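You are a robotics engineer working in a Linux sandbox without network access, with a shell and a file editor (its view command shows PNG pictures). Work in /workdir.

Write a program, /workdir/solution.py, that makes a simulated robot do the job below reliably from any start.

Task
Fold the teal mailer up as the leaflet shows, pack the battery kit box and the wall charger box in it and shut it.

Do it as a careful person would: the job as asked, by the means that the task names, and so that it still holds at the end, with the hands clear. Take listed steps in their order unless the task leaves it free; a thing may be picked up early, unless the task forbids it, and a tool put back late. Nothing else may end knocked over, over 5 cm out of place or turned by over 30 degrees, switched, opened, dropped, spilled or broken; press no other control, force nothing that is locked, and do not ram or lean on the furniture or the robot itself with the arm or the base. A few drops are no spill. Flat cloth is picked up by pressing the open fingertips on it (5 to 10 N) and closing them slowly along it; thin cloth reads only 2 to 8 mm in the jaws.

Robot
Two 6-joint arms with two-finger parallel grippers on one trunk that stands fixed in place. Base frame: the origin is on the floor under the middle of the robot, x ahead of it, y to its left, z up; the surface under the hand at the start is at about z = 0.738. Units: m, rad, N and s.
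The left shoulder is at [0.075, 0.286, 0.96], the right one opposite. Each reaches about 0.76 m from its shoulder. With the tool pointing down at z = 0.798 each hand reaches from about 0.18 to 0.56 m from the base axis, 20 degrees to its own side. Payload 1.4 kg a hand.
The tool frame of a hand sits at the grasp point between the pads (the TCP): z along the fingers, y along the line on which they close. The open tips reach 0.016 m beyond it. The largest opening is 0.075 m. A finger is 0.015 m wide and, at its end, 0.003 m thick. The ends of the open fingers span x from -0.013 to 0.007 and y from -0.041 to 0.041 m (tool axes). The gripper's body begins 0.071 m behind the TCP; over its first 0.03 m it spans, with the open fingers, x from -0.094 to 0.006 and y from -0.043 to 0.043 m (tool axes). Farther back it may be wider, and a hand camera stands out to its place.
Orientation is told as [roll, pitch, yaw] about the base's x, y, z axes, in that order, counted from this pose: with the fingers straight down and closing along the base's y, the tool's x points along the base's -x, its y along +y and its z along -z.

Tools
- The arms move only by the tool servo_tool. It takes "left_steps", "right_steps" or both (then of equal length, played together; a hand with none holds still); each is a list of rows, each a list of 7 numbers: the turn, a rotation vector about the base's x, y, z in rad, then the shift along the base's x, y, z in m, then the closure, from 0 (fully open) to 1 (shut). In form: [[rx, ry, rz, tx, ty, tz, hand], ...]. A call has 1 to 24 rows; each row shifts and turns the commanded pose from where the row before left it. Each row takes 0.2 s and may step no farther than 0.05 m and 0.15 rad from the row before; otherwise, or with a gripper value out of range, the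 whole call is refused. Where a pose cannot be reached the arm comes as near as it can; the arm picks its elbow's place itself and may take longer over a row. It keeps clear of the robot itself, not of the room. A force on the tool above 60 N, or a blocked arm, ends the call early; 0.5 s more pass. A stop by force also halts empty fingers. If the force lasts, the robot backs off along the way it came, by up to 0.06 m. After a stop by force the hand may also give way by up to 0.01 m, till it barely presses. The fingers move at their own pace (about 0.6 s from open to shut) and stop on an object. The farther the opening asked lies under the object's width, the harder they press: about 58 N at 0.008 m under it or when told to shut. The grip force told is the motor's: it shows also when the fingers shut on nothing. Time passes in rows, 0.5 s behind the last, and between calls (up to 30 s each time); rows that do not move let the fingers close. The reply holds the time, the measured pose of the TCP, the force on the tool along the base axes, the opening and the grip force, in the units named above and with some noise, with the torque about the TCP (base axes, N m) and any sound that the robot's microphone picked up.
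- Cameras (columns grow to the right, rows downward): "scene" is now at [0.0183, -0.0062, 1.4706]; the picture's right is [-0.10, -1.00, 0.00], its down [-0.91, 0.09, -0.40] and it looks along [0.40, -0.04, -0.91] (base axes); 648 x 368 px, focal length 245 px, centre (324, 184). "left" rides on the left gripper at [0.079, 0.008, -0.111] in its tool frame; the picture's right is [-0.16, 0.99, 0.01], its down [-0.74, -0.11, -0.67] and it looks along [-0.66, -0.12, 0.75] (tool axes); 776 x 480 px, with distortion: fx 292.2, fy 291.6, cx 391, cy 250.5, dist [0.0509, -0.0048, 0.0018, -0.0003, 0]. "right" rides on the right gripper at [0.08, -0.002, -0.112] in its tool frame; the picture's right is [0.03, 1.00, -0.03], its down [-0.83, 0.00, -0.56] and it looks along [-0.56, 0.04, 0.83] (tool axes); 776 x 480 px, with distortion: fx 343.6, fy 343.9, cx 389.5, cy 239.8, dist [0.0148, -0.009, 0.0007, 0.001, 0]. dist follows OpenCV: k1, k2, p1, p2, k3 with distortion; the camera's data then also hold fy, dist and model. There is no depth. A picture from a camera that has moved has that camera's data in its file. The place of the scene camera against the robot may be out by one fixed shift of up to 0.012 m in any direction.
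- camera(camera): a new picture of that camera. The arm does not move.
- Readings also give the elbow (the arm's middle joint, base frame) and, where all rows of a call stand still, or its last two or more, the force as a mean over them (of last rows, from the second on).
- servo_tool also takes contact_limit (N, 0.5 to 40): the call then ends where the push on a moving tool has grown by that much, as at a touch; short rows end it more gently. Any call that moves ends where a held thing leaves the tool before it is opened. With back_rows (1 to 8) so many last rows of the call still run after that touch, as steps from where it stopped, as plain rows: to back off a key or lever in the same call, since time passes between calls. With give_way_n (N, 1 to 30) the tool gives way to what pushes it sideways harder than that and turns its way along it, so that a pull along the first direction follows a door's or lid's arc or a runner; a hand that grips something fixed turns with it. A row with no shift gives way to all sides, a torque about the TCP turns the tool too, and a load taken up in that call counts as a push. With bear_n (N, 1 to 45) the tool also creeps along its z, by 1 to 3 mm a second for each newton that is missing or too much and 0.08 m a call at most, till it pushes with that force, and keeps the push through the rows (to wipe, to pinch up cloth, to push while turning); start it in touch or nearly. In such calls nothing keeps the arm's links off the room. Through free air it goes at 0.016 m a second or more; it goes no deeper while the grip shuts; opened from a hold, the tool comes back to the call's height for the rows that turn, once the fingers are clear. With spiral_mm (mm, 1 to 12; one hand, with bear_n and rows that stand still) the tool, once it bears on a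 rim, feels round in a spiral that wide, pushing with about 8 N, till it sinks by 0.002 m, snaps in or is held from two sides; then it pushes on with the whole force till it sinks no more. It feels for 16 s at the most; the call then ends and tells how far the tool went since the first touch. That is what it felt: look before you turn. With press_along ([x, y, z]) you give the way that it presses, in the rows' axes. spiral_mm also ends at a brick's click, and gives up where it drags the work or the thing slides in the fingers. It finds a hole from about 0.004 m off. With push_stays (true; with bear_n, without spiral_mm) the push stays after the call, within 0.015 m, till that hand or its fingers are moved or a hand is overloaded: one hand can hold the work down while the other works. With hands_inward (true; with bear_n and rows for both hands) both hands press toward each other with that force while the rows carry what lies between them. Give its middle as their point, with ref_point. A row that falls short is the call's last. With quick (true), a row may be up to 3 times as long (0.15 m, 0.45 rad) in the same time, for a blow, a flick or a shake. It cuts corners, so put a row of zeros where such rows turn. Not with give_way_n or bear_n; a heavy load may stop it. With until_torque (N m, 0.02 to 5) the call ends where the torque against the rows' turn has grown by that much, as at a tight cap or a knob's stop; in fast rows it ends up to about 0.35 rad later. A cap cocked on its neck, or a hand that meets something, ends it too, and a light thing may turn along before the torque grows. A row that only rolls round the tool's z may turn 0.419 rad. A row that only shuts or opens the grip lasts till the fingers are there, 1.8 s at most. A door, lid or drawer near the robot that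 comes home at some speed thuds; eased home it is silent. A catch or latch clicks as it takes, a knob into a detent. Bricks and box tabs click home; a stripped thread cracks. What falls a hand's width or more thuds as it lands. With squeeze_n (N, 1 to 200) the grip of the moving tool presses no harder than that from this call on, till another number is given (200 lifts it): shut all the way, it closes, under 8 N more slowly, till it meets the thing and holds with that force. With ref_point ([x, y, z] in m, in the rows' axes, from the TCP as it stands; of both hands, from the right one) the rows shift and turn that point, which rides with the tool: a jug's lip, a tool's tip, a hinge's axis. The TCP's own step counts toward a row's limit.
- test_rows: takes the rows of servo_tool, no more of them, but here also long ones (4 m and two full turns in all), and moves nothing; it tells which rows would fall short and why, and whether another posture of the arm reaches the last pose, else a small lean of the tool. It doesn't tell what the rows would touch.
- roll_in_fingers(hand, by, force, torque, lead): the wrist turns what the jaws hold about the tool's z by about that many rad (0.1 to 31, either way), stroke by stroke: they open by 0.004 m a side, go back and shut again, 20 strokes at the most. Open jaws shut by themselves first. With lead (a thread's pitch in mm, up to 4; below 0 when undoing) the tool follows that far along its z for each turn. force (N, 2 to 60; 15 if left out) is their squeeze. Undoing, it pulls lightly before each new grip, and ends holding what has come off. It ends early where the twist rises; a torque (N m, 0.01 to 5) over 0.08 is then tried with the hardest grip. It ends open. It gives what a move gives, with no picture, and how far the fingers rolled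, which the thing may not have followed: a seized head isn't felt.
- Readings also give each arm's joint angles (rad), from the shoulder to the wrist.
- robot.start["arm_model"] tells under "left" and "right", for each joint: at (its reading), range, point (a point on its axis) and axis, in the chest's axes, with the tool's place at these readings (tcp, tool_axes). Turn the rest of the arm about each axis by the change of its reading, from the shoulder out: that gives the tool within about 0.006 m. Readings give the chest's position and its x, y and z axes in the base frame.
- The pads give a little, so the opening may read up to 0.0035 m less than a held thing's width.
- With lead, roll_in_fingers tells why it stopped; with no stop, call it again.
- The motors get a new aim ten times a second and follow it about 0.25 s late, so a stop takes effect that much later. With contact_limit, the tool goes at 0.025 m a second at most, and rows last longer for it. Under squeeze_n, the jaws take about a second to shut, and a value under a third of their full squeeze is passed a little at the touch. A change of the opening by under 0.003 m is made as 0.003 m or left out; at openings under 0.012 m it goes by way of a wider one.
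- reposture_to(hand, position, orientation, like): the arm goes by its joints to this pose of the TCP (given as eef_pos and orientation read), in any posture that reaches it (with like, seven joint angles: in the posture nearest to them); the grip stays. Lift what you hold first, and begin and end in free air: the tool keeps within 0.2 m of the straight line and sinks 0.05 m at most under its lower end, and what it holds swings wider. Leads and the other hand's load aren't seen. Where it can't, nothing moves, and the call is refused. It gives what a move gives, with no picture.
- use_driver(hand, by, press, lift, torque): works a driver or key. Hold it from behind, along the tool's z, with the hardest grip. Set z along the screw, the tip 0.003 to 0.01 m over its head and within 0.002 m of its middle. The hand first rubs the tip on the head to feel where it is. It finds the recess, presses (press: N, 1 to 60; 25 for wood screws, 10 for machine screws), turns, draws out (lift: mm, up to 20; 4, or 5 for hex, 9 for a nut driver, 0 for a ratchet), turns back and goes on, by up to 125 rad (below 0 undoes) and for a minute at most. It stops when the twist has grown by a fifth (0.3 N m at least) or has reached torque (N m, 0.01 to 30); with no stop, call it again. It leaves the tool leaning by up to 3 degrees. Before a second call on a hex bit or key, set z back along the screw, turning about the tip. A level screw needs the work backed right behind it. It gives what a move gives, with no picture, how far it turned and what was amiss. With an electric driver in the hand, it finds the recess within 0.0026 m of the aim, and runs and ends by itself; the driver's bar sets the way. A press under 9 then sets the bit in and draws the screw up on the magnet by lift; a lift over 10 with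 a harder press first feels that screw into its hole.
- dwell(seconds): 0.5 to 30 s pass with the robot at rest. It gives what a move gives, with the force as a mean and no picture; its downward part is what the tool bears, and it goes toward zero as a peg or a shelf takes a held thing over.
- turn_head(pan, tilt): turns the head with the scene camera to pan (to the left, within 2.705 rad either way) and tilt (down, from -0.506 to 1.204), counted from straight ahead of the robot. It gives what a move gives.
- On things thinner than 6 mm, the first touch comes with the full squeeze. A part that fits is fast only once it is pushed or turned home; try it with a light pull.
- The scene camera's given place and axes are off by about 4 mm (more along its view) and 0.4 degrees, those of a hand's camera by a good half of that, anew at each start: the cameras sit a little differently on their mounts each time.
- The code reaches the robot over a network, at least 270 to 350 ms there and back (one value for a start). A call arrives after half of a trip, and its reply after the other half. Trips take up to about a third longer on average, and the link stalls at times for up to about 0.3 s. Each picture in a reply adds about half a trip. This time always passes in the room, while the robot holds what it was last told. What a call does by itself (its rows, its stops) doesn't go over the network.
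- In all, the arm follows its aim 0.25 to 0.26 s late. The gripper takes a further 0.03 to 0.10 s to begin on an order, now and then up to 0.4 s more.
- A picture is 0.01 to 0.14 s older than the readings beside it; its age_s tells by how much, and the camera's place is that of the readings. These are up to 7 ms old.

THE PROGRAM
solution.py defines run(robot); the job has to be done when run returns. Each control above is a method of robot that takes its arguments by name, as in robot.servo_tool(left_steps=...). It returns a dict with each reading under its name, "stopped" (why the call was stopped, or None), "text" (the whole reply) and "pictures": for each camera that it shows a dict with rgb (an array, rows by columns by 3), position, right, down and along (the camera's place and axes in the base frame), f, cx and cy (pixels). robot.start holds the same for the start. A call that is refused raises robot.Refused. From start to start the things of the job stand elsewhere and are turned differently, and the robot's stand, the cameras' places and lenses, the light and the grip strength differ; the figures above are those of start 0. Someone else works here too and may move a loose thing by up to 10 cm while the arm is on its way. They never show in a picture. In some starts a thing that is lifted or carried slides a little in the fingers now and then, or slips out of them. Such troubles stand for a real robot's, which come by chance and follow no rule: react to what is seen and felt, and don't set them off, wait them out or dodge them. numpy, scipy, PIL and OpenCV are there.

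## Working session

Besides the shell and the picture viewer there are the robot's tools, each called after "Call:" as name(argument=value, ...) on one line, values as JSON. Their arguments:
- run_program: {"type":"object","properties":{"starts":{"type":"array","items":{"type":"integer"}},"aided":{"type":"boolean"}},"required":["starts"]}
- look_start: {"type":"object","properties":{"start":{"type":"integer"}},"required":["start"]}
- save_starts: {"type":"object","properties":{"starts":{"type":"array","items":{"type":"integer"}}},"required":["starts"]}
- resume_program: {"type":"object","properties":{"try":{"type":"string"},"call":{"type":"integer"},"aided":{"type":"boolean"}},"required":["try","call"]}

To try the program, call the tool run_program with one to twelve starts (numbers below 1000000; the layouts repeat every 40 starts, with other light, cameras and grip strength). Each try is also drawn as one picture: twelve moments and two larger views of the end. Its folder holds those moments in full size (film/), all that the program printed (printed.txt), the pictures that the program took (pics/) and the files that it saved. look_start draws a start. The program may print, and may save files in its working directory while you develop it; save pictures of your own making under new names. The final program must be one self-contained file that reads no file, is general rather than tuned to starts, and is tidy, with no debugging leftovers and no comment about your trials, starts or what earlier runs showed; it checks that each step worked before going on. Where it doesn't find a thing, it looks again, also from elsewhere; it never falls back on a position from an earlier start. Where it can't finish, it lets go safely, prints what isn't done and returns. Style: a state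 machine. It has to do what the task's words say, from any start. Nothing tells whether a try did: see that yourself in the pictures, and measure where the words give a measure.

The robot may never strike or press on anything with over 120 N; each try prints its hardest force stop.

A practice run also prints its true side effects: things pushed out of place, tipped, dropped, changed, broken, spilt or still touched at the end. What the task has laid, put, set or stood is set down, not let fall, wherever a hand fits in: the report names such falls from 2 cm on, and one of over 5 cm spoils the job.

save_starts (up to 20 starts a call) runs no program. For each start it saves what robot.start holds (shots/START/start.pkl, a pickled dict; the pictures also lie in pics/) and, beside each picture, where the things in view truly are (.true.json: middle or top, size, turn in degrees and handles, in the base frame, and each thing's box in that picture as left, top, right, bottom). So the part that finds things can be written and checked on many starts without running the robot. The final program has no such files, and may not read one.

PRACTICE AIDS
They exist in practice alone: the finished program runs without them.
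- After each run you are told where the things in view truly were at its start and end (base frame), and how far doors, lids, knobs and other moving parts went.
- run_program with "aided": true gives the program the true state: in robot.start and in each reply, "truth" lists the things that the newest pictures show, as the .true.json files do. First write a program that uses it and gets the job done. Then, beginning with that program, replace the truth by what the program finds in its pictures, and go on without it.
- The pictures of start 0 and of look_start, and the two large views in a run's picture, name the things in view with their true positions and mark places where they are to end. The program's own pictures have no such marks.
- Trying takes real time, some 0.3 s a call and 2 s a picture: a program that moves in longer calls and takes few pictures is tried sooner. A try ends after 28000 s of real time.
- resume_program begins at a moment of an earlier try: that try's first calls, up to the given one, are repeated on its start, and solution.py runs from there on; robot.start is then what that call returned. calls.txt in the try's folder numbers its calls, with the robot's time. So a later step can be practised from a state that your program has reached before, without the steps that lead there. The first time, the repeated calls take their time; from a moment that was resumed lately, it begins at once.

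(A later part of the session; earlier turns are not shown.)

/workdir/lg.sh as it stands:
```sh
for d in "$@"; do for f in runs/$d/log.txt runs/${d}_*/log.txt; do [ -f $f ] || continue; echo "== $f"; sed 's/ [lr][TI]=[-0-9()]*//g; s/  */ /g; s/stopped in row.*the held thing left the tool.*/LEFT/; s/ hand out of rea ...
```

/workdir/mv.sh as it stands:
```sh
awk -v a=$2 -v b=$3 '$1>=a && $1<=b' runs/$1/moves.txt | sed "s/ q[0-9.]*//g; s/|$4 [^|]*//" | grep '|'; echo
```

```bash
cd /workdir && sed -n 1,330p src/h_folds.py
```

```text
# ---------------------------------------------------------------- motions of one hand
# Each is told for the right hand, in the mailer's axes, in mm, degrees and N, and is mirrored for the left.

SPRING_BACK = (10, 55, 95, 138, 180), (0, 20, 46, 75, 105)
SPRUNG_SIDE = 50, 40, 67
MISSED_TUCK = {"lid": 76, "flap": 42}


def kept(angle):
    """The angle that a fresh crease springs back to."""
    return np.interp(angle, *SPRING_BACK)


def bend_for(angle):
    return np.interp(angle, *SPRING_BACK[::-1])


def tips_at(m, hand, point, heading, tilt, roll, offset=0.0):
    mirror = -SIDE[hand]
    return pose(point, m.level @ attitude(mirror * heading, tilt, mirror * roll)) @ pose([0, mirror * offset * MM, 0])


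def against(m, panel, face, tips, opening=0.0, also=(), finger=0):
    """The pose shifted along a panel's normal until the fingers just touch its inner (1) or outer (-1) face."""
    balls = fingers(opening)
    balls = carry(tips, balls[balls[:, 1] * finger >= 0])
    beyond, height = (a[[NAMES.index(name) for name in (panel, *also)]] for a in m.locate(balls[:, :3]))
    depth = (balls[:, 3] + HALF_CARD - face * height - 3 * beyond).max()
    return pose(m.vector(panel, 0, 0, face * depth)) @ tips


def astride(m, hand, first, second, tilt, **changes):
    """A stop with each fingertip on the outside of a panel; first and second give the panel and the spot on it."""
    a, b = (m.point(panel, x, SIDE[hand] * y, -1.5) for panel, x, y in (first, second))
    x, y, z = m.level.T @ (a - b) * [1, -SIDE[hand], 1] / MM
    opening = np.sqrt(x * x + y * y + z * z)
    tips = tips_at(m, hand, (a + b) / 2, np.arctan2(-x, y) / DEG, tilt, np.arcsin(z / opening) / DEG)
    for panel, finger in ((first[0], -SIDE[hand]), (second[0], SIDE[hand])) * 2:
        tips = against(m, panel, -1, tips, opening, finger=finger)
    return replace(Stop(tips, opening, mailer=m, touch=(first[0], second[0]), speed=0.05), **changes)


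def look_at(m, target, distance, heading, pick, hand):
    """Point the hand's camera at a point, so that it shows beyond the fingertips. The heading is the robot's."""
    turn = attitude(-SIDE[hand] * pick(heading, 30), pick(20, 15))
    eye = target - pick(distance, 80) * MM * (turn @ rotv(-pick(20, 5) * DEG * EY) @ EZ)
    return [Stop(pose(eye, turn) @ pose([-0.08, 0, 0.127]), mailer=m)]


def watch(m, pick, hand):
    return look_at(m, m.point("base", 30, 0, 40), 400, 80, pick, hand)


SURVEY = ((0.39, 0.06, 0.19, 40, 0), (0.32, 0.21, 0.10, 55, 15), (0.51, 0.21, 0.11, 100, -10), (0.49, 0.06, 0.13, 10, 20),
          (0.41, -0.04, 0.10, 95, -20), (0.32, -0.01, 0.10, 45, 0), (0.38, 0.10, 0.09, -20, 0), (0.38, 0.35, 0.15, 80, 0))


def survey(m, x, y, z, heading, roll, pick, hand):
    """One of the poses, spread over the working space, from which the hand's camera sees much of the flat blank."""
    aside = SIDE[hand] * np.clip(m.place[1, 3], -0.15, 0.15) + y
    point = x, SIDE[hand] * pick(max(aside, 0.05 + aside / 2), 0.04), m.place[2, 3] + z
    return [Stop(pose(point, attitude(-SIDE[hand] * pick(heading, 20), pick(8, 35), -SIDE[hand] * pick(roll, 15))), mailer=m)]


def hold_down(m, hand, panel, x, y, turn, opening=0.0, force=18.0):
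    """Press a panel onto the table; a base that is tipped up is led down."""
    def stop(now):
        tips = tips_at(m, hand, now.point(panel, x, SIDE[hand] * y), *turn)
        return Stop(against(now, panel, 1, tips, opening), opening, mailer=now, touch=(panel, "table"), speed=0.05)

    tilts = [m.tilt] if panel == "back" else np.linspace(0, m.tilt, int(1.8 + m.tilt / 15))[::-1]
    down = [stop(m.lying(tilt)) for tilt in tilts]
    return [down[0].shifted(0.035 * EZ), *down, replace(down[-1], force=-force * EZ)]


def hold_back(m, pick, hand, aside=(60, 40)):
    return hold_down(m.tipped(m.angles["back"]), hand, "back", pick(106, 8), pick(*aside),
                     (pick(90, 40), pick(-15, 35), pick(5, 25)), force=28)


def hold_back_middle(m, pick, hand):
    return hold_back(m, pick, hand, (35, 55))


def hold_base(m, pick, hand):
    return hold_down(m, hand, "base", pick(5, 20), pick(0, 60), (pick(60, 60), pick(25, 20), pick(-20, 25)))


def hold_inside(m, pick, hand):
    return hold_down(m, hand, "base", pick(-12, 25), pick(35, 30), (pick(45, 60), pick(26, 20), pick(12, 30)))


def hold_side(m, pick, hand):
    return hold_down(m, hand, hand + " inner", pick(0, 15), pick(200, 10), (pick(85, 30), pick(35, 12), 0), WIDE, 28)


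def hold_corner(diagonal, m, pick, hand):
    """Set the fingertips on the table in the corner between an ear and a side wall; two opposite corners cage the blank."""
    heading, tilt = pick(30, 110), pick(5, 22)

    def stop(room, height=0.0, **changes):
        point = m.point("base", diagonal * SIDE[hand] * (67 + room), SIDE[hand] * (166 + room), height - 1.5 + 0.1 * abs(tilt))
        return Stop(tips_at(m, hand, point, heading, tilt, 0), mailer=m, touch=(*side_parts(hand), "table"), speed=0.05, **changes)

    return [stop(15, 40), stop(15, 12, exact=True), stop(15, force=-2 * EZ), stop(5, force=-2.5 * EZ)]


def hold_front(m, pick, hand):
    """Pinch the front wall from above. As the pads set it more upright, the base slides back under them."""
    y, tilt, upright = SIDE[hand] * pick(45, 20), pick(15, 30), pick(max(m.angles["front"], 62), 24)

    def stop(angle, x, opening, **changes):
        now = m.bent({"front": angle})
        now = Mailer(pose((m.point("front", -128, y) - now.point("front", x, y)) * [1, 1, 0]) @ m.place, now.angles)
        tips = tips_at(m, hand, now.point("front", x, y), 90, tilt, upright - 90) @ pose(0.009 * EZ)
        return Stop(tips, opening, mailer=now, touch=("front",), speed=0.06, **changes)

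    around, height = stop(m.angles["front"], -128, 50), 69 * np.sin(m.angles["front"] * DEG) + 5
    return [*(around.shifted(-back * around.pose[:3, 2]) for back in (0.055, 0.028, 0)),
            stop(upright, max(-128, -66.4 - height / np.sin(upright * DEG)), 0, pause=2)]


def drag(hold, way, pick, hand):
    """Slide the mailer through a list of its poses."""
    *down, held = hold(way[0], pick, hand)
    held.force = np.multiply(held.force, not held.clasp)
    moves = [now.place @ inv(way[0].place) for now in way]
    spots = [apply(move, held.pose[:3, 3]) for move in moves]
    pulls = [held.force - 0.6 * held.force[2] * unit(b - a) for a, b in zip(spots, spots[1:])]

    def moved(stop, move, **changes):
        return replace(stop, pose=move @ stop.pose, mailer=Mailer(move @ stop.mailer.place, stop.mailer.angles), pause=0, **changes)

    return [*down, held, *(moved(held, move, force=pull) for move, pull in zip(moves[1:], pulls)),
            *(moved(stop, moves[-1]) for stop in (held, *down[::-1]))]


def lift_edge(bend, panel, edge, hinge, heading, finger, resistance, hard, goal, pick, hand):
    """Press one pad against the edge of a lying panel and lift it by friction, so that its crease keeps an angle.

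    Only the very end of the pad gets hold, and only if it stands nearly upright and its lower corner leads."""
    m, tilt = bend(0), pick(11, 12)
    axle = m.point("base", *hinge, -1)
    span = m.point(panel, *edge, -1) - axle
    radius, out = np.linalg.norm(span), unit(span)

    def stop(angle, inward=0.0, upward=0.0, opening=59.0, speed=0.05, **changes):
        ray, lift = (np.cos(a * DEG) * out + np.sin(a * DEG) * EZ for a in (angle, angle + 90))
        tips = tips_at(m, hand, axle + radius * ray + 0.1 * tilt * MM * EZ, heading, tilt, 5 * finger, 29.5 * finger)
        return Stop(tips, opening, upward * lift - inward * ray, bend(angle), (panel, "front", "base", "table"),
                    speed=speed, **changes)

    down, rest = stop(0, opening=WIDE), kept(goal - 4)
    return [down.shifted(0.03 * EZ), down.shifted(0.01 * EZ, exact=True), down.shifted(0.001 * EZ), stop(0, 0, -2),
            stop(0, hard, -3, pause=1), stop(0.2 / radius, hard, 1, speed=0.02),
            stop(0.7 / radius, hard, 0.6 * resistance, speed=0.03, then="check_hold"),
            *(stop(angle, hard, resistance) for angle in np.linspace(1.3 / radius, goal, 3)),
            stop((goal + rest) / 2, 0.4 * hard, 0.4 * resistance), stop(rest), stop(rest).shifted(0.012 * out),
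            stop(rest).shifted(0.02 * out + 0.03 * EZ)]


def lift_ear(m, pick, hand):
    """Leave a front ear slightly bent, so that the pad gets a deeper hold at its root."""
    ear, x, side = hand + " front ear", pick(-94, 12), SIDE[hand]
    return lift_edge(lambda a: m.bent({ear: a}), ear, (x, side * 166.4), (x, side * 105), -14, 1, 1, 6, 55, pick, hand)


def lift_front(m, pick, hand):
    panel, x, y = (hand + " front ear", -132, 118) if m.angles[hand + " front ear"] > 6 else ("front", -135.5, pick(40, 45))
    return lift_edge(m.tipped, panel, (x, SIDE[hand] * y), (66.4, SIDE[hand] * y), pick(109, 7), -1, 2, 7, 35, pick, hand)


def raise_front(m, pick, hand):
    """Swing the base up about the back wall's crease; then pinch the front wall and keep it upright while the base comes down."""
    y, swing, tilt, rolls = SIDE[hand] * pick(55, 28), pick(74, 8), pick(15, 25), (pick(-20, 16), pick(-15, 25))
    start = m.angles["back"]

    def stop(now, lean, opening=0.0, aside=0.0, **changes):
        tips = tips_at(m, hand, now.point("front", -135.5, y), 90, tilt, lean, aside) @ pose(0.016 * EZ)
        tips[2, 3] = max(tips[2, 3], m.hinge[2] + 0.005)
        return Stop(tips, opening, mailer=now, touch=("front", "table"), speed=0.06, **changes)

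    def pushed(angle, lift=0.0):
        now = m.tipped(angle).bent({"front": m.angles["front"] + 3.5 * lift})
        force = now.vector("base", lift / np.tan((angle + 15) * DEG), 0, lift)
        return stop(now, np.interp(angle, [25, 70], rolls), 46, -24, force=force)

    def pinched(back, front, tipped=None, **changes):
        now = m.bent({"back": back, "front": front}).lying(back if tipped is None else tipped)
        return stop(now, now.tilt + front - 90, held=tipped is None, **changes)

    before, back = pushed(start).shifted(-0.012 * m.level[:, 0]), kept(swing)
    sprung = stop(m.bent({"back": back, "front": kept(95)}).lying(), -12, 44, held=False)
    return [before.shifted(0.035 * EZ), replace(before, then="steady"), pushed(start),
            *(pushed(angle, np.interp(angle, [start, bend_for(start)], [0.7, 1.9])) for angle in np.linspace(start + 4, swing, 6)),
            pushed(64, 1.4), pinched(62, 5, pause=2, then="check_pinch"), pinched(50, 35), pinched(back + 5, 55),
            pinched(back, 75, 17), pinched(back, 95, 0, force=-2 * EZ), sprung, sprung.shifted(0.07 * EZ)]


def push_over(m, crease, panel, knots, goal, moment, hand, leave, flex={}, rest=None, firm=180):
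    """Lead a panel round a crease to the goal with shut fingers, and let it spring back.

    Each knot gives an angle, the spot on the panel and the hand's turn there. The hand comes and goes by the
    shift leave, in the panel's axes. Other creases flex meanwhile by the angles given. From the angle firm on,
    the push is fitted to the card's stiffness at each stop."""
    start = m.angles[crease]
    rest = rest or max(start, kept(goal))
    angles, *columns = np.array(knots, float).T

    def stop(angle, load=0.0):
        now = m.bent({crease: angle} | {name: m.angles[name] + by(angle) * load for name, by in flex.items()})
        x, y, *turn = (np.interp(angle, angles, column) for column in columns)
        y *= SIDE[hand]
        tips = against(now, panel, -1, tips_at(m, hand, now.point(panel, x, y), *turn),
                       also=[name for name in flex if PANELS[name].parent == panel])
        lever = (np.r_[x, y, 0] * MM - PANELS[crease].crease) @ PANELS[crease].out
        return Stop(tips, 0, now.vector(panel, 0, 0, load * moment / lever), now, (panel, *flex),
                    exact=angle == goal or (load == 1 and angle > firm))

    def off(at):
        near = at.shifted(at.mailer.vector(panel, 0, 0, -0.008))
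        return [near, near.shifted(at.mailer.vector(panel, leave[0], SIDE[hand] * leave[1], 0) * MM, touch=())]

    there = [stop(angle, np.interp(angle, [start, bend_for(start) + 1, bend_for(start) + 12], [0, 0.4, 1]))
             for angle in (*np.linspace(start, goal - 8, 4 + int((goal - start) / 30)), goal)]
    back = [stop(angle) for angle in np.linspace(goal, rest - 8, 4)[1:]]
    away = off(back[-1])
    away[-1].mailer = m.bent({crease: rest})
    return off(there[0])[::-1] + there + back + away


def crease_front(m, pick, hand, goal=150):
    y, heading, tilt = pick(-35, 12), pick(90, 30), pick(20, 20)
    knots = (45, -120, y, heading, tilt, pick(-23, 20)), (150, -114, y, heading, tilt, pick(-20, 15))
    return push_over(m, "front", "front", knots, goal, 0.28, hand, (-35, 0), firm=95)


def stand_front(m, pick, hand):
    spot = -118, pick(-20, 30), pick(90, 30), pick(20, 20), pick(-22, 20)
    return push_over(m, "front", "front", [(0, *spot)], 95, 0.08, hand, (-35, 0), rest=87)


def raise_back(m, pick, hand):
    knots = ((20, pick(203, 20), pick(134, 5), pick(3, 30), pick(22, 25), pick(62, 12)),
             (80, pick(182, 10), pick(116, 12), pick(10, 30), pick(8, 25), pick(68, 15)))
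    return push_over(m, "back", hand + " wing", knots, 100, 0.35, hand, (0, 60),
                     {"lid": lambda a: 6, hand + " wing": lambda a: 6})


def crease_back(m, pick, hand, goal=150):
    """Push on the wing at first, where there is room, and in the end on the wall itself, so that the lid stays straight."""
    first = pick(186, 6), pick(120, 6)
    knots = ((44, *first, pick(12, 30), pick(18, 25), pick(66, 12)), (85, *first, pick(18, 30), pick(12, 25), pick(62, 20)),
             (128, pick(132, 2), pick(82, 4), pick(15, 40), pick(0, 25), pick(40, 25)))
    return push_over(m, "back", "lid", knots, goal, 0.36, hand, (0, 60),
                     {"lid": lambda a: 4, hand + " wing": lambda a: 2, hand + " back ear": lambda a: 0})


def stand_back(m, pick, hand):
    spot = pick(195, 25), pick(125, 12), pick(12, 30), pick(10, 25), pick(62, 20)
    return push_over(m, "back", hand + " wing", [(0, *spot)], 93, 0.1, hand, (0, 60),
                     {"lid": lambda a: 2, hand + " wing": lambda a: 2}, 87)


def twist_front_ear(m, pick, hand, goal=158):
    """Take the ear from above and turn it in; the hand keeps the limp wall in place."""
    ear, tilt, first = hand + " front ear", pick(0, 15), max(m.angles[hand + " front ear"], pick(15, 15))

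    def stop(angle, opening, wall=84.0, facing=None, **changes):
        now = m.bent({ear: angle, "front": wall})
        turn = rotv((wall - 90) * DEG * EY) @ attitude(SIDE[hand] * (90 - (facing or angle)), tilt)
        tips = pose(now.point(ear, -111, SIDE[hand] * 146), m.level @ turn)
        return Stop(tips, opening, mailer=now, touch=(ear, "front"), **changes)

    around, sprung = stop(m.angles[ear], 40, m.angles["front"], first), stop(92, 36)
    return [around.shifted(0.035 * EZ, exact=True), around, replace(around, opening=0, pause=2),
            *(stop(angle, 0) for angle in np.linspace(first, goal, 7)[:-1]), stop(goal, 0, pause=4),
            stop(125, 0), stop(92, 0), sprung, sprung.shifted(0.035 * EZ, mailer=m.bent({ear: kept(goal)}))]


def crease_back_ear(m, pick, hand, goal=155):
    """The hand keeps outside the wing until it is in front of it. The limp wall is first drawn upright and then pushed back.

    The push begins low on the ear, or else the wall comes so far that the ear's corner jams on the side wall."""
    turns = (0, 86, -2, 8, 62), (45, 88, -15, 17, 62), (70, 98, -15, 38, 45), (92, 109, -15, 47, 17), (150, 109, 52, 27, -42)
    knots = [(angle, x, 152, pick(heading, 25), pick(tilt, 10), pick(roll, 12)) for angle, x, heading, tilt, roll in turns]
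    return push_over(m, hand + " back ear", hand + " back ear", knots, goal, 0.04, hand, (pick(15, 20), 28),
                     {"back": lambda a: np.interp(a, [60, 90, 150], [88, 82, 68]) - m.angles["back"]})


def lift_side(m, pick, hand):
    outer, top, inner = side_parts(hand)[:3]
    x, side = pick(0, 8), SIDE[hand]
    return lift_edge(lambda a: m.bent({outer: 0, top: 0.4 * a, inner: 0.6 * a}), inner, (x, side * 250), (x, side * 181),
                     -14, 1, 2.8, 8.4, 54, pick, hand)


def pull_side(m, pick, hand):
    """Take an inner wall that stands up by itself and draw the outer wall off the table with it."""
    outer, top, inner = side_parts(hand)[:3]
    up, crest, over = (m.angles[name] for name in (outer, top, inner))
    return twist(m, hand, inner, (pick(0, 25), 232), m.bent({outer: 0, top: 0, inner: 90}), (0, pick(20, 25), 0),
                 [{outer: angle, top: share * crest, inner: share * over}
                  for angle, share in ((up, 1), (45, 0.5), (65, 0.25), (86, 0), (65, 0.2), (45, 0.4))])


def side_parts(side):
    return [f"{side} {name}" for name in ("outer", "top", "inner", "front ear", "back ear")]


def latch(m, hand, x, tilt):
    """Squeeze the doubled wall shut; then one fingertip keeps its foot in place while the palm presses the tabs home."""
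    def stop(z, opening, force=0.0, roll=0.0, **changes):
        tips = tips_at(m, hand, m.point("base", x, SIDE[hand] * (105 - 0.5 * roll), z), 0, tilt, roll)
        return Stop(tips, opening, force * m.vector("base", 0.15, 0, -1), m, (*side_parts(hand), "base", "table", "front"),
                    side_parts(hand), speed=0.05, at=(0.008, 0, -0.087), **changes)

    return [stop(12, 20, 3), stop(12, 0, 3, pause=3, then="ratchet"), stop(13, 12.5, pause=2), stop(7, 12.5, 3, -5),
            stop(6, 12.5, 40, -5, pause=4, then="press_home"), stop(13, 16), stop(14, 44), stop(95, 44)]


def fold_side(m, pick, hand):
    """Crease the outer wall with shut fingers near its top and let it spring back, so that the fingers are free to open.

    Then one finger rolls the inner wall over while the other backs the outer."""
    outer, top, inner = side_parts(hand)[:3]
    side, x, first, last, lean = SIDE[hand], pick(12, 8), pick(18, 25), pick(34, 2), pick(55, 8)
    touch = (outer, top, inner, hand + " front ear", hand + " back ear", "table")
```

```bash
cd /workdir && for s in 91 92 93 94 95 96 97 114 124 139; do echo "-- $s"; sh lg.sh 180_start$s | grep -E "raise_back|crease_back |crease_front|stand_back|crease_back_ear l" | sed 's/PLAN //; s/\[[^]]*\]//g' | cut -c1-110 | tr '\n' ';'; echo; done
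```

```text
-- 91
204 raise_back r l > 0.95 B=44;217 crease_back r l 11s > 0.95 B=81;236 crease_back r l > 0.95 B=57 rW=27;264 crease_back lM5@2 r 18s > 0.93 B=86;283 crease_front l r > 0.83 @442,72/-2.7 F=85 lFE=-4;319 crease_back_ear l r > 0.86 B=66 lBE=84;421 stand_back r l > 0.81 B=87 rW=31;
-- 92
219 raise_back r l > 0.94 B=43;231 crease_back rM4@9 l 34s > 0.93 B=81;251 crease_back rM3@6 l > 0.94;270 crease_front r l > 0.91 F=86 rFE=-5;295 crease_back_ear l r > 0.89 B=62 lBE=79;391 stand_back l r B3@7 > 0.91 B=84 lFE=85;
-- 93
173 raise_back rM3@10 l > 0.94 B=43;186 crease_back r l > 0.90 B=82 rBE=-1(-8);206 crease_back r l > 0.91;225 crease_front l r > 0.84 @431,75/-0.3 F=83;246 crease_back_ear l r > 0.87 B=64 lBE=84;362 stand_back r l > 0.85 B=85;
-- 94
308 raise_back r l > 0.92 B=43;335 crease_back r l 15s > 0.93 @415,158/-3.0 B=80;355 crease_back r l > 0.94 @409,157/-4.6;389 crease_back rM3@6 l > 0.94 @426,158/-2.9 B=81;408 crease_front r l > 0.93 @462,159/6.3 F=48;439 crease_front r l > 0.93 @467,165/7.9 F=51;470 crease_front l r > 0.93 @457,159/-5.6 F=56 lFE=15;502 crease_back r l > 0.93 @421,159/-1.8 B=81;521 crease_front r l > 0.92 @454,161/6.9 F=58;551 crease_front l r > 0.95 @453,164/-5.3 F=63;584 crease_front r l > 0.94 @455,163/6.7 F=62;
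-- 95
364 raise_back rM3@2 l > 0.95 B=44;376 crease_back r l 15s > 0.96 B=79;396 crease_back rM3@6 l > 0.95 @417,71/-2.9;415 crease_front l r > 0.90 @436,70/-6.0 F=79 lFE=7;449 crease_back rM3@6 l > 0.90 @421,70/-1.6;468 crease_front l r > 0.93 @436,67/-4.0;486 crease_back_ear l r > 0.89 B=61 lBE=83;589 stand_back lR3@0 r > 0.89 B=81;
-- 96
257 raise_back r l > 0.94 B=44;269 crease_back r l 11s > 0.92 B=81 lid=10;287 crease_back r l > 0.91;306 crease_front l r > 0.81 F=85 lFE=-4(-8) rFE=-4(-8);328 crease_back_ear l r > 0.86 B=64 lBE=78;443 stand_back l r B4@7 20s > 0.85 B=86;
-- 97
391 raise_back r l > 0.95 B=44;403 crease_back r l > 0.94 B=79 lid=9;421 crease_back r l > 0.94 B=84;440 crease_front r l > 0.83 @429,103/-2.8 F=85;464 crease_back_ear l r > 0.87 B=63 lBE=84;597 stand_back r l > 0.83 B=85;
-- 114
197 raise_back r l > 0.94 B=44;209 crease_back rM3@8 l > 0.94 B=82 lid=13;227 crease_back r l > 0.92;246 crease_front r l > 0.87 F=89 lFE=-15 lBE=-8 rFE=-14;273 crease_back_ear l r > 0.90 B=66 lBE=81;374 stand_back l r 14s > 0.87 B=88;
-- 124
267 raise_back r l > 0.94 B=43;279 crease_back rM3@8 l 23s > 0.94 B=83 lBE=-10 rBE=-3(-10);299 crease_front r l > 0.87 F=87 lFE=-7(-10) rFE=-5;325 crease_back_ear l r > 0.88 B=66 lBE=81;423 stand_back l r > 0.86 B=84;
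-- 139
267 raise_back r l > 0.94 B=43;297 crease_back r l > 0.92 B=80 lid=10;315 crease_back r l > 0.93 B=56 lid=5 rW=36;330 crease_back lM3@9 r 18s > 0.93 B=88 lid=9 lBE=-8;349 crease_front l r > 0.88 F=85 lFE=-5(-10);370 crease_back_ear l r > 0.86 B=66 lBE=80;469 stand_back r l 10s > 0.88 B=63 rW=41;537 stand_back l r > 0.80 B=88 lBE=80(90);
```

```bash
cd /workdir && sh mv.sh 180_start91 217 246 l | cut -c1-200; cat exp/w2.py; ls runs/180_start91 | tr '\n' ' ' | cut -c1-900
```

```text
224 |r 3,-92,55 e-6.9,-10.2,18.1 F7,-3,9 p-2,-0,-5 w0.0
225 |r 1,-92,53 e-9.1,-10.1,15.4 F5,-2,10 p-4,-0,-7 w0.0
226 |r -1,-92,50 e-11.2,-10.0,12.8 F5,-2,12 p-4,-0,-9 w0.0
227 |r -4,-92,48 e-13.9,-10.1,10.2 F2,-3,11 p-5,-0,-10 w0.0
228 |r -5,-92,46 e-15.2,-10.1,8.2 F3,-3,12 p-5,-0,-11 w0.0
229 |r 118,-187,107 e3.9,-3.1,-0.4 F-5,0,1 p0,0,0 w0.0
242 |r -2,-88,36 e-12.0,-6.5,-1.1 F3,-1,-0 p-1,0,-3 w0.0
243 |r 113,-184,112 e3.7,-1.2,-0.4 F-6,1,1 p0,0,0 w0.0

MOST=1; STEP=False; WATCH=(440,447,'right','scene'); UNTIL=lambda job: job.rig.robot.n>FROM[1]+5
calls.txt ck_0039_.pkl ck_0082_.pkl ck_0087_.pkl ck_0103_.pkl ck_0154_.pkl ck_0170_.pkl ck_0186_.pkl ck_0204_.pkl ck_0217_.pkl ck_0236_.pkl ck_0250_.pkl ck_0264_.pkl ck_0283_.pkl ck_0305_.pkl ck_0319_.pkl ck_0335_.pkl ck_0353_.pkl ck_0369_.pkl ck_0387_.pkl ck_0403_.pkl ck_0421_.pkl ck_0433_.pkl ck_0456_.pkl ck_0465_.pkl ck_0478_.pkl ck_0489_.pkl ck_0503_.pkl ck_0513_.pkl ck_0527_.pkl ck_0538_.pkl ck_0552_.pkl ck_0562_.pkl film film.png log.txt moves.txt pics printed.txt sight_0094.pkl sight_0100.pkl sight_0170.pkl sight_0186.pkl sight_0204.pkl sight_0217.pkl sight_0236.pkl sight_0250.pkl sight_0264.pkl sight_0283.pkl sight_0305.pkl sight_0319.pkl sight_0335.pkl sight_0353.pkl sight_0369.pkl sight_0387.pkl sight_0403.pkl sight_0421.pkl sight_0433.pkl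 sight_0456.pkl sight_0472.pkl sight_0478.pkl sight_0484.pkl sight_0489.pkl sight_0503.pkl sight_0508.pkl sight_0513.pkl sight_0527.pkl sight
```

```bash
cd /workdir && cat src/e_rig.py
```

```text
# ---------------------------------------------------------------- the robot as a whole

class Trouble(Exception):
    """A step did not work out."""


def attitude(heading, tilt=0.0, roll=0.0):
    """A hand's turn, in degrees: its body lies towards the heading from its tips; tilt swings the tips that way."""
    return rotv(heading * DEG * EZ) @ rotv(roll * DEG * EX) @ rotv(-tilt * DEG * EY) @ TOOL_DOWN


@dataclass
class Stop:
    """A pose of the fingertips on a path, the opening (mm) and push (N) there, and what the mailer does then.

    The fingers may touch and clasp what is named. The push acts at a point told from the fingertips."""
    pose: np.ndarray
    opening: float = 0.0
    force: tuple = (0.0, 0.0, 0.0)
    mailer: Mailer = None
    touch: tuple = ()
    clasp: tuple = ()
    speed: float = 0.08
    pause: int = 0
    exact: bool = False
    then: str = None
    held: bool = True
    trimmed: bool = True
    at: tuple = (0.0, 0.0, 0.0)

    def shifted(self, by, **changes):
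        return replace(self, pose=pose(by) @ self.pose, **changes)

    def rows_from(self, last):
        shift, turn = gap(last.pose, self.pose)
        return 1 + int(max(np.linalg.norm(shift) / (0.2 * self.speed), np.linalg.norm(turn) / min(0.1, 1.5 * self.speed),
                           np.linalg.norm(np.subtract(self.force, last.force)) / min(4, 80 * self.speed),
                           abs(self.opening - last.opening) / 8 * (self.speed < 0.07)))


class Rig:
    """Moves the fingertips to true poses and takes pictures."""

    def __init__(self, robot):
        self.robot = robot
        self.arms = {hand: Arm(robot.start, hand) for hand in HANDS}
        self.scene_fix = np.eye(4)
        self.clicks = 0

    def call(self, name, **arguments):
        try:
            reply = getattr(self.robot, name)(**arguments)
        except self.robot.Refused as refusal:
            raise Trouble(f"a call was refused: {refusal}") from refusal
        for arm in self.arms.values():
            arm.take(reply)
        return self.listen(reply)

    def listen(self, reply):
        self.clicks += sum(line.count("click") for line in reply["text"].split("\n") if line.startswith("heard"))
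        return reply

    def look(self, name):
        view = View(name, self.listen(self.robot.camera(camera=name))["pictures"][name])
        if name == "scene":
            view.pose = view.pose @ self.scene_fix
        else:
            arm = self.arms[name]
            arm.q = arm.solve_read(view.pose @ inv(arm.mount), arm.q)
            view.pose = arm.true_camera(arm.q, arm.way)
            doubt = np.interp(len(arm.sightings), [0, 1, 5, 7], [6, 3.5, 2.5, 1])
            view.cov = np.diag(np.repeat([0.003, 0.012], 3) * doubt) ** 2
        for hand, arm in self.arms.items():
            balls = arm.balls(arm.q, arm.width / MM)
            view.hide(np.vstack([balls[:2 * len(FINGER) + 25], balls[-6:]]) if hand == name else balls)
        return view

    def send(self, aims, **options):
        """Send one call's worth of aims. Gives how many are done, and why the call was cut short if it was."""
        rows, passed, ends = {hand: [] for hand in aims}, {hand: [] for hand in aims}, [0]
        count = len(next(iter(aims.values())))
        for k in range(int(np.ceil(count / np.ceil(count / 22)))):
            gaps = {hand: gap(self.arms[hand].aim, aims[hand][k][0]) for hand in aims}
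            pieces = 1 + int(max(max(np.linalg.norm(shift) / 0.048, np.linalg.norm(turn) / 0.145)
                                 for shift, turn in gaps.values()))
            if k and ends[-1] + pieces > 24:
                break
            ends.append(ends[-1] + pieces)
            for hand, (shift, turn) in gaps.items():
                arm, (aim, opening) = self.arms[hand], aims[hand][k]
                rows[hand] += [np.r_[turn / pieces, shift / pieces, np.clip(1 - opening / WIDE, 0, 1)].tolist()] * pieces
                passed[hand] += [blend(arm.aim, aim, (piece + 1) / pieces) for piece in range(pieces)]
                arm.aim = aim
        reply = self.call("servo_tool", **{hand + "_steps": rows[hand] for hand in aims}, **options)
        why = reply["stopped"] or next((line for line in reply["text"].split("\n") if "out of reach" in line), None)
        if not why:
            return len(ends) - 1, None
        row = re.search(r"row (\d+)", why)
        row = np.clip(int(row[1]) if row else 1, 1, ends[-1])
        for hand, arm in self.arms.items():
            if reply["stopped"] or hand + " hand out of reach" in reply["text"]:
                arm.aim, arm.aim_known = read_pose(reply, hand), False
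            elif hand in aims:
                arm.aim, arm.aim_known = passed[hand][row - 1], False
        return int(np.searchsorted(ends, row)) - 1, why

    def play(self, aims, **options):
        """Go through lists of aims. Card that slips from the fingers, or a row a little short, is no reason to stop."""
        hitches, carrying = 0, any(self.arms[hand].cargo for hand in aims)
        while any(aims.values()):
            done, why = self.send(aims, **options)
            if why:
                hitches += 1
                short = re.search(r"short by ([\d.]+) m", why)
                done += hitches * bool(short)
                if hitches > 8 or not (float(short[1]) < 0.05 if short else "left the tool" in why and not carrying):
                    raise Trouble(why)
            aims = {hand: rest[done:] for hand, rest in aims.items()}

    def fix_aim(self, hand):
        """After a call that was cut short, tell the robot the hand's aim anew."""
        arm = self.arms[hand]
        turn = Rotation.from_matrix(arm.aim[:3, :3] @ TOOL_DOWN).as_euler("xyz")
        if arm.aim_known and np.linalg.norm(gap(arm.tip, arm.goal)[0]) < 0.01:
            return
        with suppress(Trouble):
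            self.call("reposture_to", hand=hand, position=arm.aim[:3, 3].tolist(), orientation=turn.tolist(),
                      like=np.insert(arm.aim_q, 2, 0).tolist())
            arm.aim_known = True

    def move(self, paths, **options):
        """Lead the fingertips along straight lines through stops; the hands pass their k-th stops together."""
        arms = {hand: self.arms[hand] for hand in paths}
        last = {hand: Stop(arm.goal, arm.opening, arm.push) for hand, arm in arms.items()}
        rows, first = {hand: [] for hand in paths}, {hand: arm.opening for hand, arm in arms.items()}
        for stops in zip(*paths.values()):
            stops = dict(zip(paths, stops))
            count = max(stops[hand].rows_from(last[hand]) for hand in paths)
            for hand, arm in arms.items():
                a, b = last[hand], stops[hand]
                arm.push_at = b.at
                for u in np.arange(1, count + 1) / count:
                    arm.push = (1 - u) * np.asarray(a.force) + u * np.asarray(b.force)
                    arm.opening = b.opening + (1 - u) * (a.opening - b.opening)
                    arm.trim *= 1 if b.trimmed else 0.75
                    rows[hand].append(arm.row_to(arm.solve(blend(a.pose, b.pose, u), arm.goal_q)[0]))
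                rows[hand] += [arm.row_to(arm.goal_q)] * max(stop.pause for stop in stops.values())
            last = stops
        if any(opening != first[hand] for hand in paths for _, opening in rows[hand]):
            # The fingers answer about a row sooner than the arm.
            for hand in paths:
                aims, openings = zip(*rows[hand])
                rows[hand] = list(zip(aims + aims[-1:], (first[hand],) + openings))
        self.play(rows, **options)

    def settle(self, hands, within=0.0012, tries=3):
        """Trim the aims until the fingertips rest where they should."""
        for _ in range(tries):
            rows = {}
            for hand in hands:
                arm = self.arms[hand]
                if np.linalg.norm(gap(arm.tip, arm.goal)[0]) > within:
                    goal = arm.goal_q
                    short = goal - arm.q
                    arm.trim += 0.8 * short * (short * arm.way > 0)
                    arm.trim += 0.5 * short * (short * arm.way <= 0)
                    arm.goal_q = goal - short * (np.abs(short) > 0.002)
                    rows[hand] = [arm.row_to(goal)]
            if not rows:
                return
            self.play(rows)

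    def arrive(self, hand):
        self.settle([hand], tries=1)
        shift = gap(self.arms[hand].tip, self.arms[hand].goal)[0]
        if np.linalg.norm(shift) > 0.009 and self.arms[hand].force @ unit(shift) < -4:
            raise Trouble("something is in the way of the fingers")
        self.settle([hand], tries=2)

    def steady(self, hand, stop):
        self.settle([hand], 0.002)

    def skim(self, hand, stop):
        """Ease the fingertips off the table if they have met it sooner than reckoned."""
        arm = self.arms[hand]
        rise = gap(arm.goal, arm.tip)[0][2]
        if rise > 0.0035:
            arm.trim += arm.solve(pose(rise * EZ) @ arm.goal, arm.goal_q)[0] - arm.goal_q

    def check_hold(self, hand, stop):
        if np.linalg.norm(gap(self.arms[hand].tip, stop.pose)[0]) > 0.022:
            raise Trouble("the finger has slipped off the card")

    def check_pinch(self, hand, stop):
        if self.arms[hand].width < 0.0008:
            raise Trouble("the fingers have missed the card")

    def press_on(self, hand, within=0.0012, tries=5):
        """Push harder until the fingertips have got as far as they should against what resists them."""
        arm = self.arms[hand]
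        way = unit(arm.push)
        for _ in range(tries):
            short = gap(arm.tip, arm.goal)[0] @ way
            if short < within:
                return
            stiffness = 1 / (way @ arm.compliance() @ way)
            self.move({hand: [Stop(arm.goal, arm.opening, arm.push + min(3.0, 0.3 + stiffness * short) * way)]})

    def slide(self, paths):
        """Drag what the hands hold along these stops, and pull harder at the end until it has come all the way."""
        arms = {hand: self.arms[hand] for hand in paths}
        offsets = {hand: gap(arm.tip, arm.goal)[0] for hand, arm in arms.items()}
        self.move(paths)
        for _ in range(4):
            shorts = {hand: (gap(arm.tip, arm.goal)[0] - offsets[hand]) * [1, 1, 0] for hand, arm in arms.items()}
            if max(map(np.linalg.norm, shorts.values())) < 0.004:
                return
            self.move({hand: [Stop(arm.goal, arm.opening, arm.push + np.clip(200 * shorts[hand], -1.5, 1.5), pause=1)]
                       for hand, arm in arms.items()})

    def ratchet(self, hand, stop):
        """Squeeze again and again until the doubled wall is as thin as it should be."""
        arm, stop = self.arms[hand], replace(stop, speed=0.08)
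        for _ in range(8):
            if arm.width > 0.0105:
                self.move({hand: [replace(stop, opening=arm.width / MM + 7, pause=1), stop]})
        if arm.width < 0.005:
            raise Trouble("the side wall has slipped from the fingers")

    def press_home(self, hand, stop):
        """Until both tabs click: squeeze the wall's foot over its slots, hold it there lightly while pressing harder, and let go."""
        arm, across, push = self.arms[hand], stop.pose[:3, 1], np.linalg.norm(stop.force)
        most = min(62, push * 0.275 / np.abs(arm.lead(arm.goal_q, stop.force, stop.at)).max())
        for force in (46, 49, 51, 52):
            if self.clicks >= 2:
                return
            push = min(push + np.clip(force - np.linalg.norm(arm.force), -4, 8), most)
            eased = replace(stop, pose=arm.goal, pause=0)
            self.move({hand: [eased, replace(eased, opening=0, pause=1)]})
            shift, turn = gap(stop.pose, arm.tip)
            square = pose(stop.pose[:3, 3] + across * (shift @ across), rotv(turn - across * (turn @ across)) @ stop.pose[:3, :3])
            pressed = replace(stop, pose=square, force=push * unit(stop.force))
            self.move({hand: [replace(pressed, opening=0, pause=12)]}, squeeze_n=2)
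            self.move({hand: [pressed]})
            self.play({hand: [(arm.aim, arm.opening)]}, squeeze_n=200)

    def relax(self, holder=None):
        """Let the arms rest where they are and open the fingers; only a hand that holds the mailer down goes on doing so."""
        for hand, arm in self.arms.items():
            arm.push, arm.trim, arm.goal_q = -10.0 * (hand == holder) * EZ, np.zeros(6), arm.q
            if not arm.cargo and arm.width > 0.001 and hand != holder:
                arm.opening = np.clip(arm.width / MM + 12, 44, WIDE)
        self.play({hand: [arm.row_to(arm.q)] * 3 for hand, arm in self.arms.items()}, squeeze_n=200)

    def open_to(self, hand, opening):
        if opening != self.arms[hand].opening:
            self.arms[hand].opening = opening
            self.play({hand: [(self.arms[hand].aim, opening)]})

    def clasp(self, hand, width):
        """Close on a light box, each time with a run-up and a little further, until the fingers press it gently."""
        arm = self.arms[hand]
        for opening in np.arange(width + 3.5, width - 8, -0.7):
            self.open_to(hand, opening + 4.5)
            arm.opening = opening
            self.play({hand: [(arm.aim, opening)] * 4}, squeeze_n=6)
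            if arm.grip > 4.5:
                return
        raise Trouble("the fingers have missed a box")

    def swing(self, routes):
        """Go by the joints through these lists of joint angles, all hands in the same time."""
        ways, lengths = {}, {}
        for hand, route in routes.items():
            arm = self.arms[hand]
            knots = [arm.goal_q, *route]
            ways[hand] = np.vstack([knots[0]] + [np.linspace(a, b, 9)[1:] for a, b in zip(knots, knots[1:])])
            poses = [arm.chain(q)[0] for q in ways[hand]]
            lengths[hand] = np.cumsum([0] + [max(np.linalg.norm(shift) / 0.04, np.linalg.norm(turn) / 0.13, 1e-6)
                                             for shift, turn in map(gap, poses, poses[1:])])
        sizes = np.r_[0.3, np.ones(int(max(length[-1] for length in lengths.values()))), 0.5, 0.2, 0.06]
        rows = {}
        for hand, length in lengths.items():
            arm, rows[hand] = self.arms[hand], []
            for u in np.cumsum(sizes) / sizes.sum() * length[-1]:
                arm.trim *= 0.7
                rows[hand].append(arm.row_to(np.array([np.interp(u, length, joint) for joint in ways[hand].T])))
        self.play(rows)
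        for hand in routes:
            self.arms[hand].learn_lag()
```

```bash
cd /workdir && sh mv.sh 180_start94 408 426 x | cut -c1-200; sh mv.sh 180_start94 470 486 x | cut -c1-200;  sh mv.sh 180_start95 415 434 x | cut -c1-200; sh mv.sh 180_start92 270 290 x | cut -c1-200; cat src/z_dev.py | sed -n 1,113p | cut -c1-220 | grep -n "moves" 
```

```text
412 |l -5,195,-0 e-5.0,-4.7,-5.1 F-1,-1,29 p0,0,-28 w75.0
414 |l -5,196,-0 e-5.3,-4.1,-5.2 F3,-1,26 p-3,-0,-28 w75.0 |r -50,27,41 e4.4,-7.5,-7.9 F-6,-5,2 p5,0,-2 w0.0
415 |l -4,197,-0 e-4.3,-2.9,-5.3 F2,-1,27 p-2,-0,-28 w75.0 |r -43,24,26 e-1.0,-10.5,-16.1 F-7,-5,1 p5,0,-3 w0.0
416 |l -2,197,0 e-2.2,-2.7,-4.5 F4,-0,28 p-2,0,-28 w75.0 |r -37,20,12 e-6.0,-14.5,-20.4 F-7,-6,3 p4,-0,-5 w0.0
417 |l -1,197,2 e-1.1,-2.8,-3.4 F2,2,28 p-1,0,-28 w75.0 |r -35,19,6 e-8.3,-16.0,-21.1 F-7,-7,3 p3,-0,-5 w0.0
418 |l -1,197,1 e-1.4,-3.1,-3.6 F-0,1,29 p0,0,-28 w75.0 |r -99,39,87 e3.1,4.4,6.2 F-0,-1,-2 p0,0,0 w0.0
419 |l 0,199,39 e0.2,-0.7,-0.6 F0,0,-1 p0,0,0 w75.0

474 |r -10,-202,-0 e-9.7,-2.4,-5.4 F-2,-1,30 p0,0,-28 w74.7
476 |l -45,-31,35 e-6.0,4.5,-6.1 F-6,1,2 p5,0,-3 w0.0 |r -6,-203,-1 e-6.5,-2.8,-5.6 F2,0,28 p-2,-0,-28 w75.0
477 |l -46,-30,21 e-15.7,5.3,-10.8 F-7,2,3 p4,0,-5 w0.0 |r -5,-203,-1 e-5.0,-3.3,-5.9 F1,-0,28 p-2,-0,-28 w75.0
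478 |l -48,-29,19 e-17.5,6.0,-12.9 F-7,1,3 p5,-0,-6 w0.0 |r -5,-203,-1 e-5.1,-3.3,-5.9 F0,-1,28 p-2,-0,-28 w75.0
479 |l -48,-28,12 e-21.0,7.3,-14.2 F-6,2,3 p4,0,-7 w0.0 |r -5,-203,-1 e-4.9,-3.3,-5.9 F1,1,27 p-2,-0,-28 w75.0
480 |l -98,-41,84 e3.2,-5.2,2.9 F0,0,-1 p0,0,0 w0.0 |r -5,-203,-0 e-5.4,-3.3,-5.3 F-1,0,28 p0,0,-28 w75.0
481 |r 1,-197,43 e1.5,2.6,2.6 F0,0,-1 p0,0,0 w75.0

419 |r -8,-201,3 e-8.5,-0.8,-1.7 F-2,-0,32 p0,0,-28 w74.7
421 |l -52,-33,49 e2.6,2.4,0.3 F-6,1,0 p5,0,-2 w0.0 |r -4,-199,3 e-4.3,1.3,-1.6 F0,1,29 p-3,-0,-28 w74.7
422 |l -37,-34,45 e4.6,1.5,2.4 F-6,1,4 p5,0,-3 w0.0 |r -4,-199,3 e-4.1,1.2,-1.7 F-0,-1,30 p-2,-0,-28 w74.7
423 |l -23,-34,36 e7.4,0.9,3.4 F-5,1,4 p4,-0,-5 w0.0 |r -4,-199,3 e-4.2,1.1,-1.8 F-2,-1,29 p-2,0,-28 w74.7
424 |l -22,-35,34 e4.8,0.4,7.4 F-7,2,9 p3,0,-5 w0.0 |r -4,-199,3 e-3.9,1.0,-1.8 F-1,1,30 p-1,-0,-28 w74.7
425 |l -21,-35,34 e6.3,0.4,7.0 F-9,1,12 p4,0,-8 w0.0 |r -3,-199,3 e-3.4,0.9,-1.8 F-2,0,30 p-1,-0,-28 w74.7
426 |l -20,-35,33 e7.3,0.6,6.6 F-9,3,14 p6,0,-10 w0.0 |r -3,-199,3 e-3.3,0.9,-1.8 F-2,0,28 p-1,-0,-28 w74.7
427 |l -16,-35,33 e11.3,0.7,6.2 F-10,2,13 p7,0,-12 w0.0 |r -2,-199,3 e-2.0,0.7,-1.6 F-1,-0,29 p-1,-0,-28 w74.7
428 |l -99,-38,85 e3.0,-3.3,4.2 F0,0,-2 p0,0,0 w0.0 |r -2,-199,3 e-2.1,0.6,-1.8 F-2,0,30 p0,0,-28 w74.7
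429 |r 1,-199,41 e1.3,0.8,1.0 F-1,-0,-1 p0,0,0 w74.7

274 |l -6,197,2 e-6.0,-3.4,-3.0 F-1,-1,30 p0,0,-28 w74.9
276 |l -5,197,2 e-5.1,-3.2,-3.2 F1,-1,31 p-3,0,-28 w74.9 |r -51,32,46 e3.4,-3.2,-2.8 F-7,-5,1 p5,-0,-2 w0.0
277 |l -5,197,2 e-5.2,-3.1,-3.2 F-1,-0,29 p-2,0,-28 w74.9 |r -38,31,38 e3.5,-3.7,-3.7 F-6,-5,2 p5,-0,-3 w0.0
278 |l -5,197,2 e-5.3,-3.2,-3.4 F0,-1,30 p-2,-0,-28 w74.9 |r -34,32,35 e-2.8,-3.2,2.6 F-7,-5,7 p4,0,-5 w0.0
279 |l -5,197,2 e-5.3,-3.2,-3.4 F1,-3,30 p-2,-0,-28 w74.9 |r -33,31,34 e-2.0,-3.5,1.5 F-9,-5,7 p4,-0,-6 w0.0
280 |l -5,197,2 e-5.3,-3.2,-3.4 F0,-2,30 p-2,-0,-28 w74.9 |r -32,31,33 e-1.4,-3.8,1.0 F-8,-3,8 p5,-0,-6 w0.0
281 |l -5,197,2 e-5.3,-3.2,-3.4 F-0,-1,31 p-2,-0,-28 w74.9 |r -32,31,33 e-0.9,-3.6,0.7 F-7,-2,8 p5,-0,-7 w0.0
282 |l -5,197,2 e-5.2,-3.2,-3.4 F0,-2,30 p-2,-0,-28 w74.9 |r -31,31,32 e-4.3,-3.4,5.2 F-6,-2,10 p4,0,-8 w0.0
283 |l -5,197,2 e-5.1,-3.2,-3.4 F0,-2,30 p-2,-0,-28 w74.9 |r -30,31,31 e-3.6,-3.5,4.4 F-6,1,14 p5,0,-9 w0.0
284 |l -5,197,2 e-5.1,-3.2,-3.4 F-0,-3,31 p-2,-0,-28 w74.9 |r -30,31,31 e-3.1,-3.6,3.8 F-7,-3,14 p6,-0,-11 w0.0
285 |l -5,197,2 e-5.1,-3.2,-3.4 F-1,-1,30 p-2,-0,-28 w74.9 |r -29,31,30 e-2.2,-3.9,2.9 F-8,-1,14 p7,0,-12 w0.0
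286 |l -5,197,2 e-5.1,-3.2,-3.5 F1,-2,29 p-2,-0,-28 w74.9 |r -29,31,29 e-1.7,-3.9,2.6 F-8,-1,16 p7,0,-13 w0.0
287 |l -5,197,2 e-5.1,-3.2,-3.5 F1,-3,30 p-2,-0,-28 w74.9 |r -28,31,29 e-1.3,-3.9,1.9 F-9,-2,16 p8,0,-14 w0.0
288 |l -6,197,2 e-5.8,-3.1,-2.8 F-1,-1,31 p0,0,-28 w74.9 |r -102,34,79 e-0.7,-0.9,-1.9 F-0,-1,-2 p0,0,0 w0.0
289 |l 1,201,40 e1.4,0.8,-0.1 F0,-1,-2 p0,0,0 w74.9

83:            with open('moves.txt','a') as f: f.write('%d'%S.n+''.join(' |%s %s e%s F%s p%s w%.1f q%.2f'%(h[0],fm((B@a.tip)[:3,3]),fm(B[:3,:3]@gap(a.goal,a.tip)[0],p=1),fm(B[:3,:3]@a.force,1),fm(B[:3,:3]@a.push,1),a.width
```

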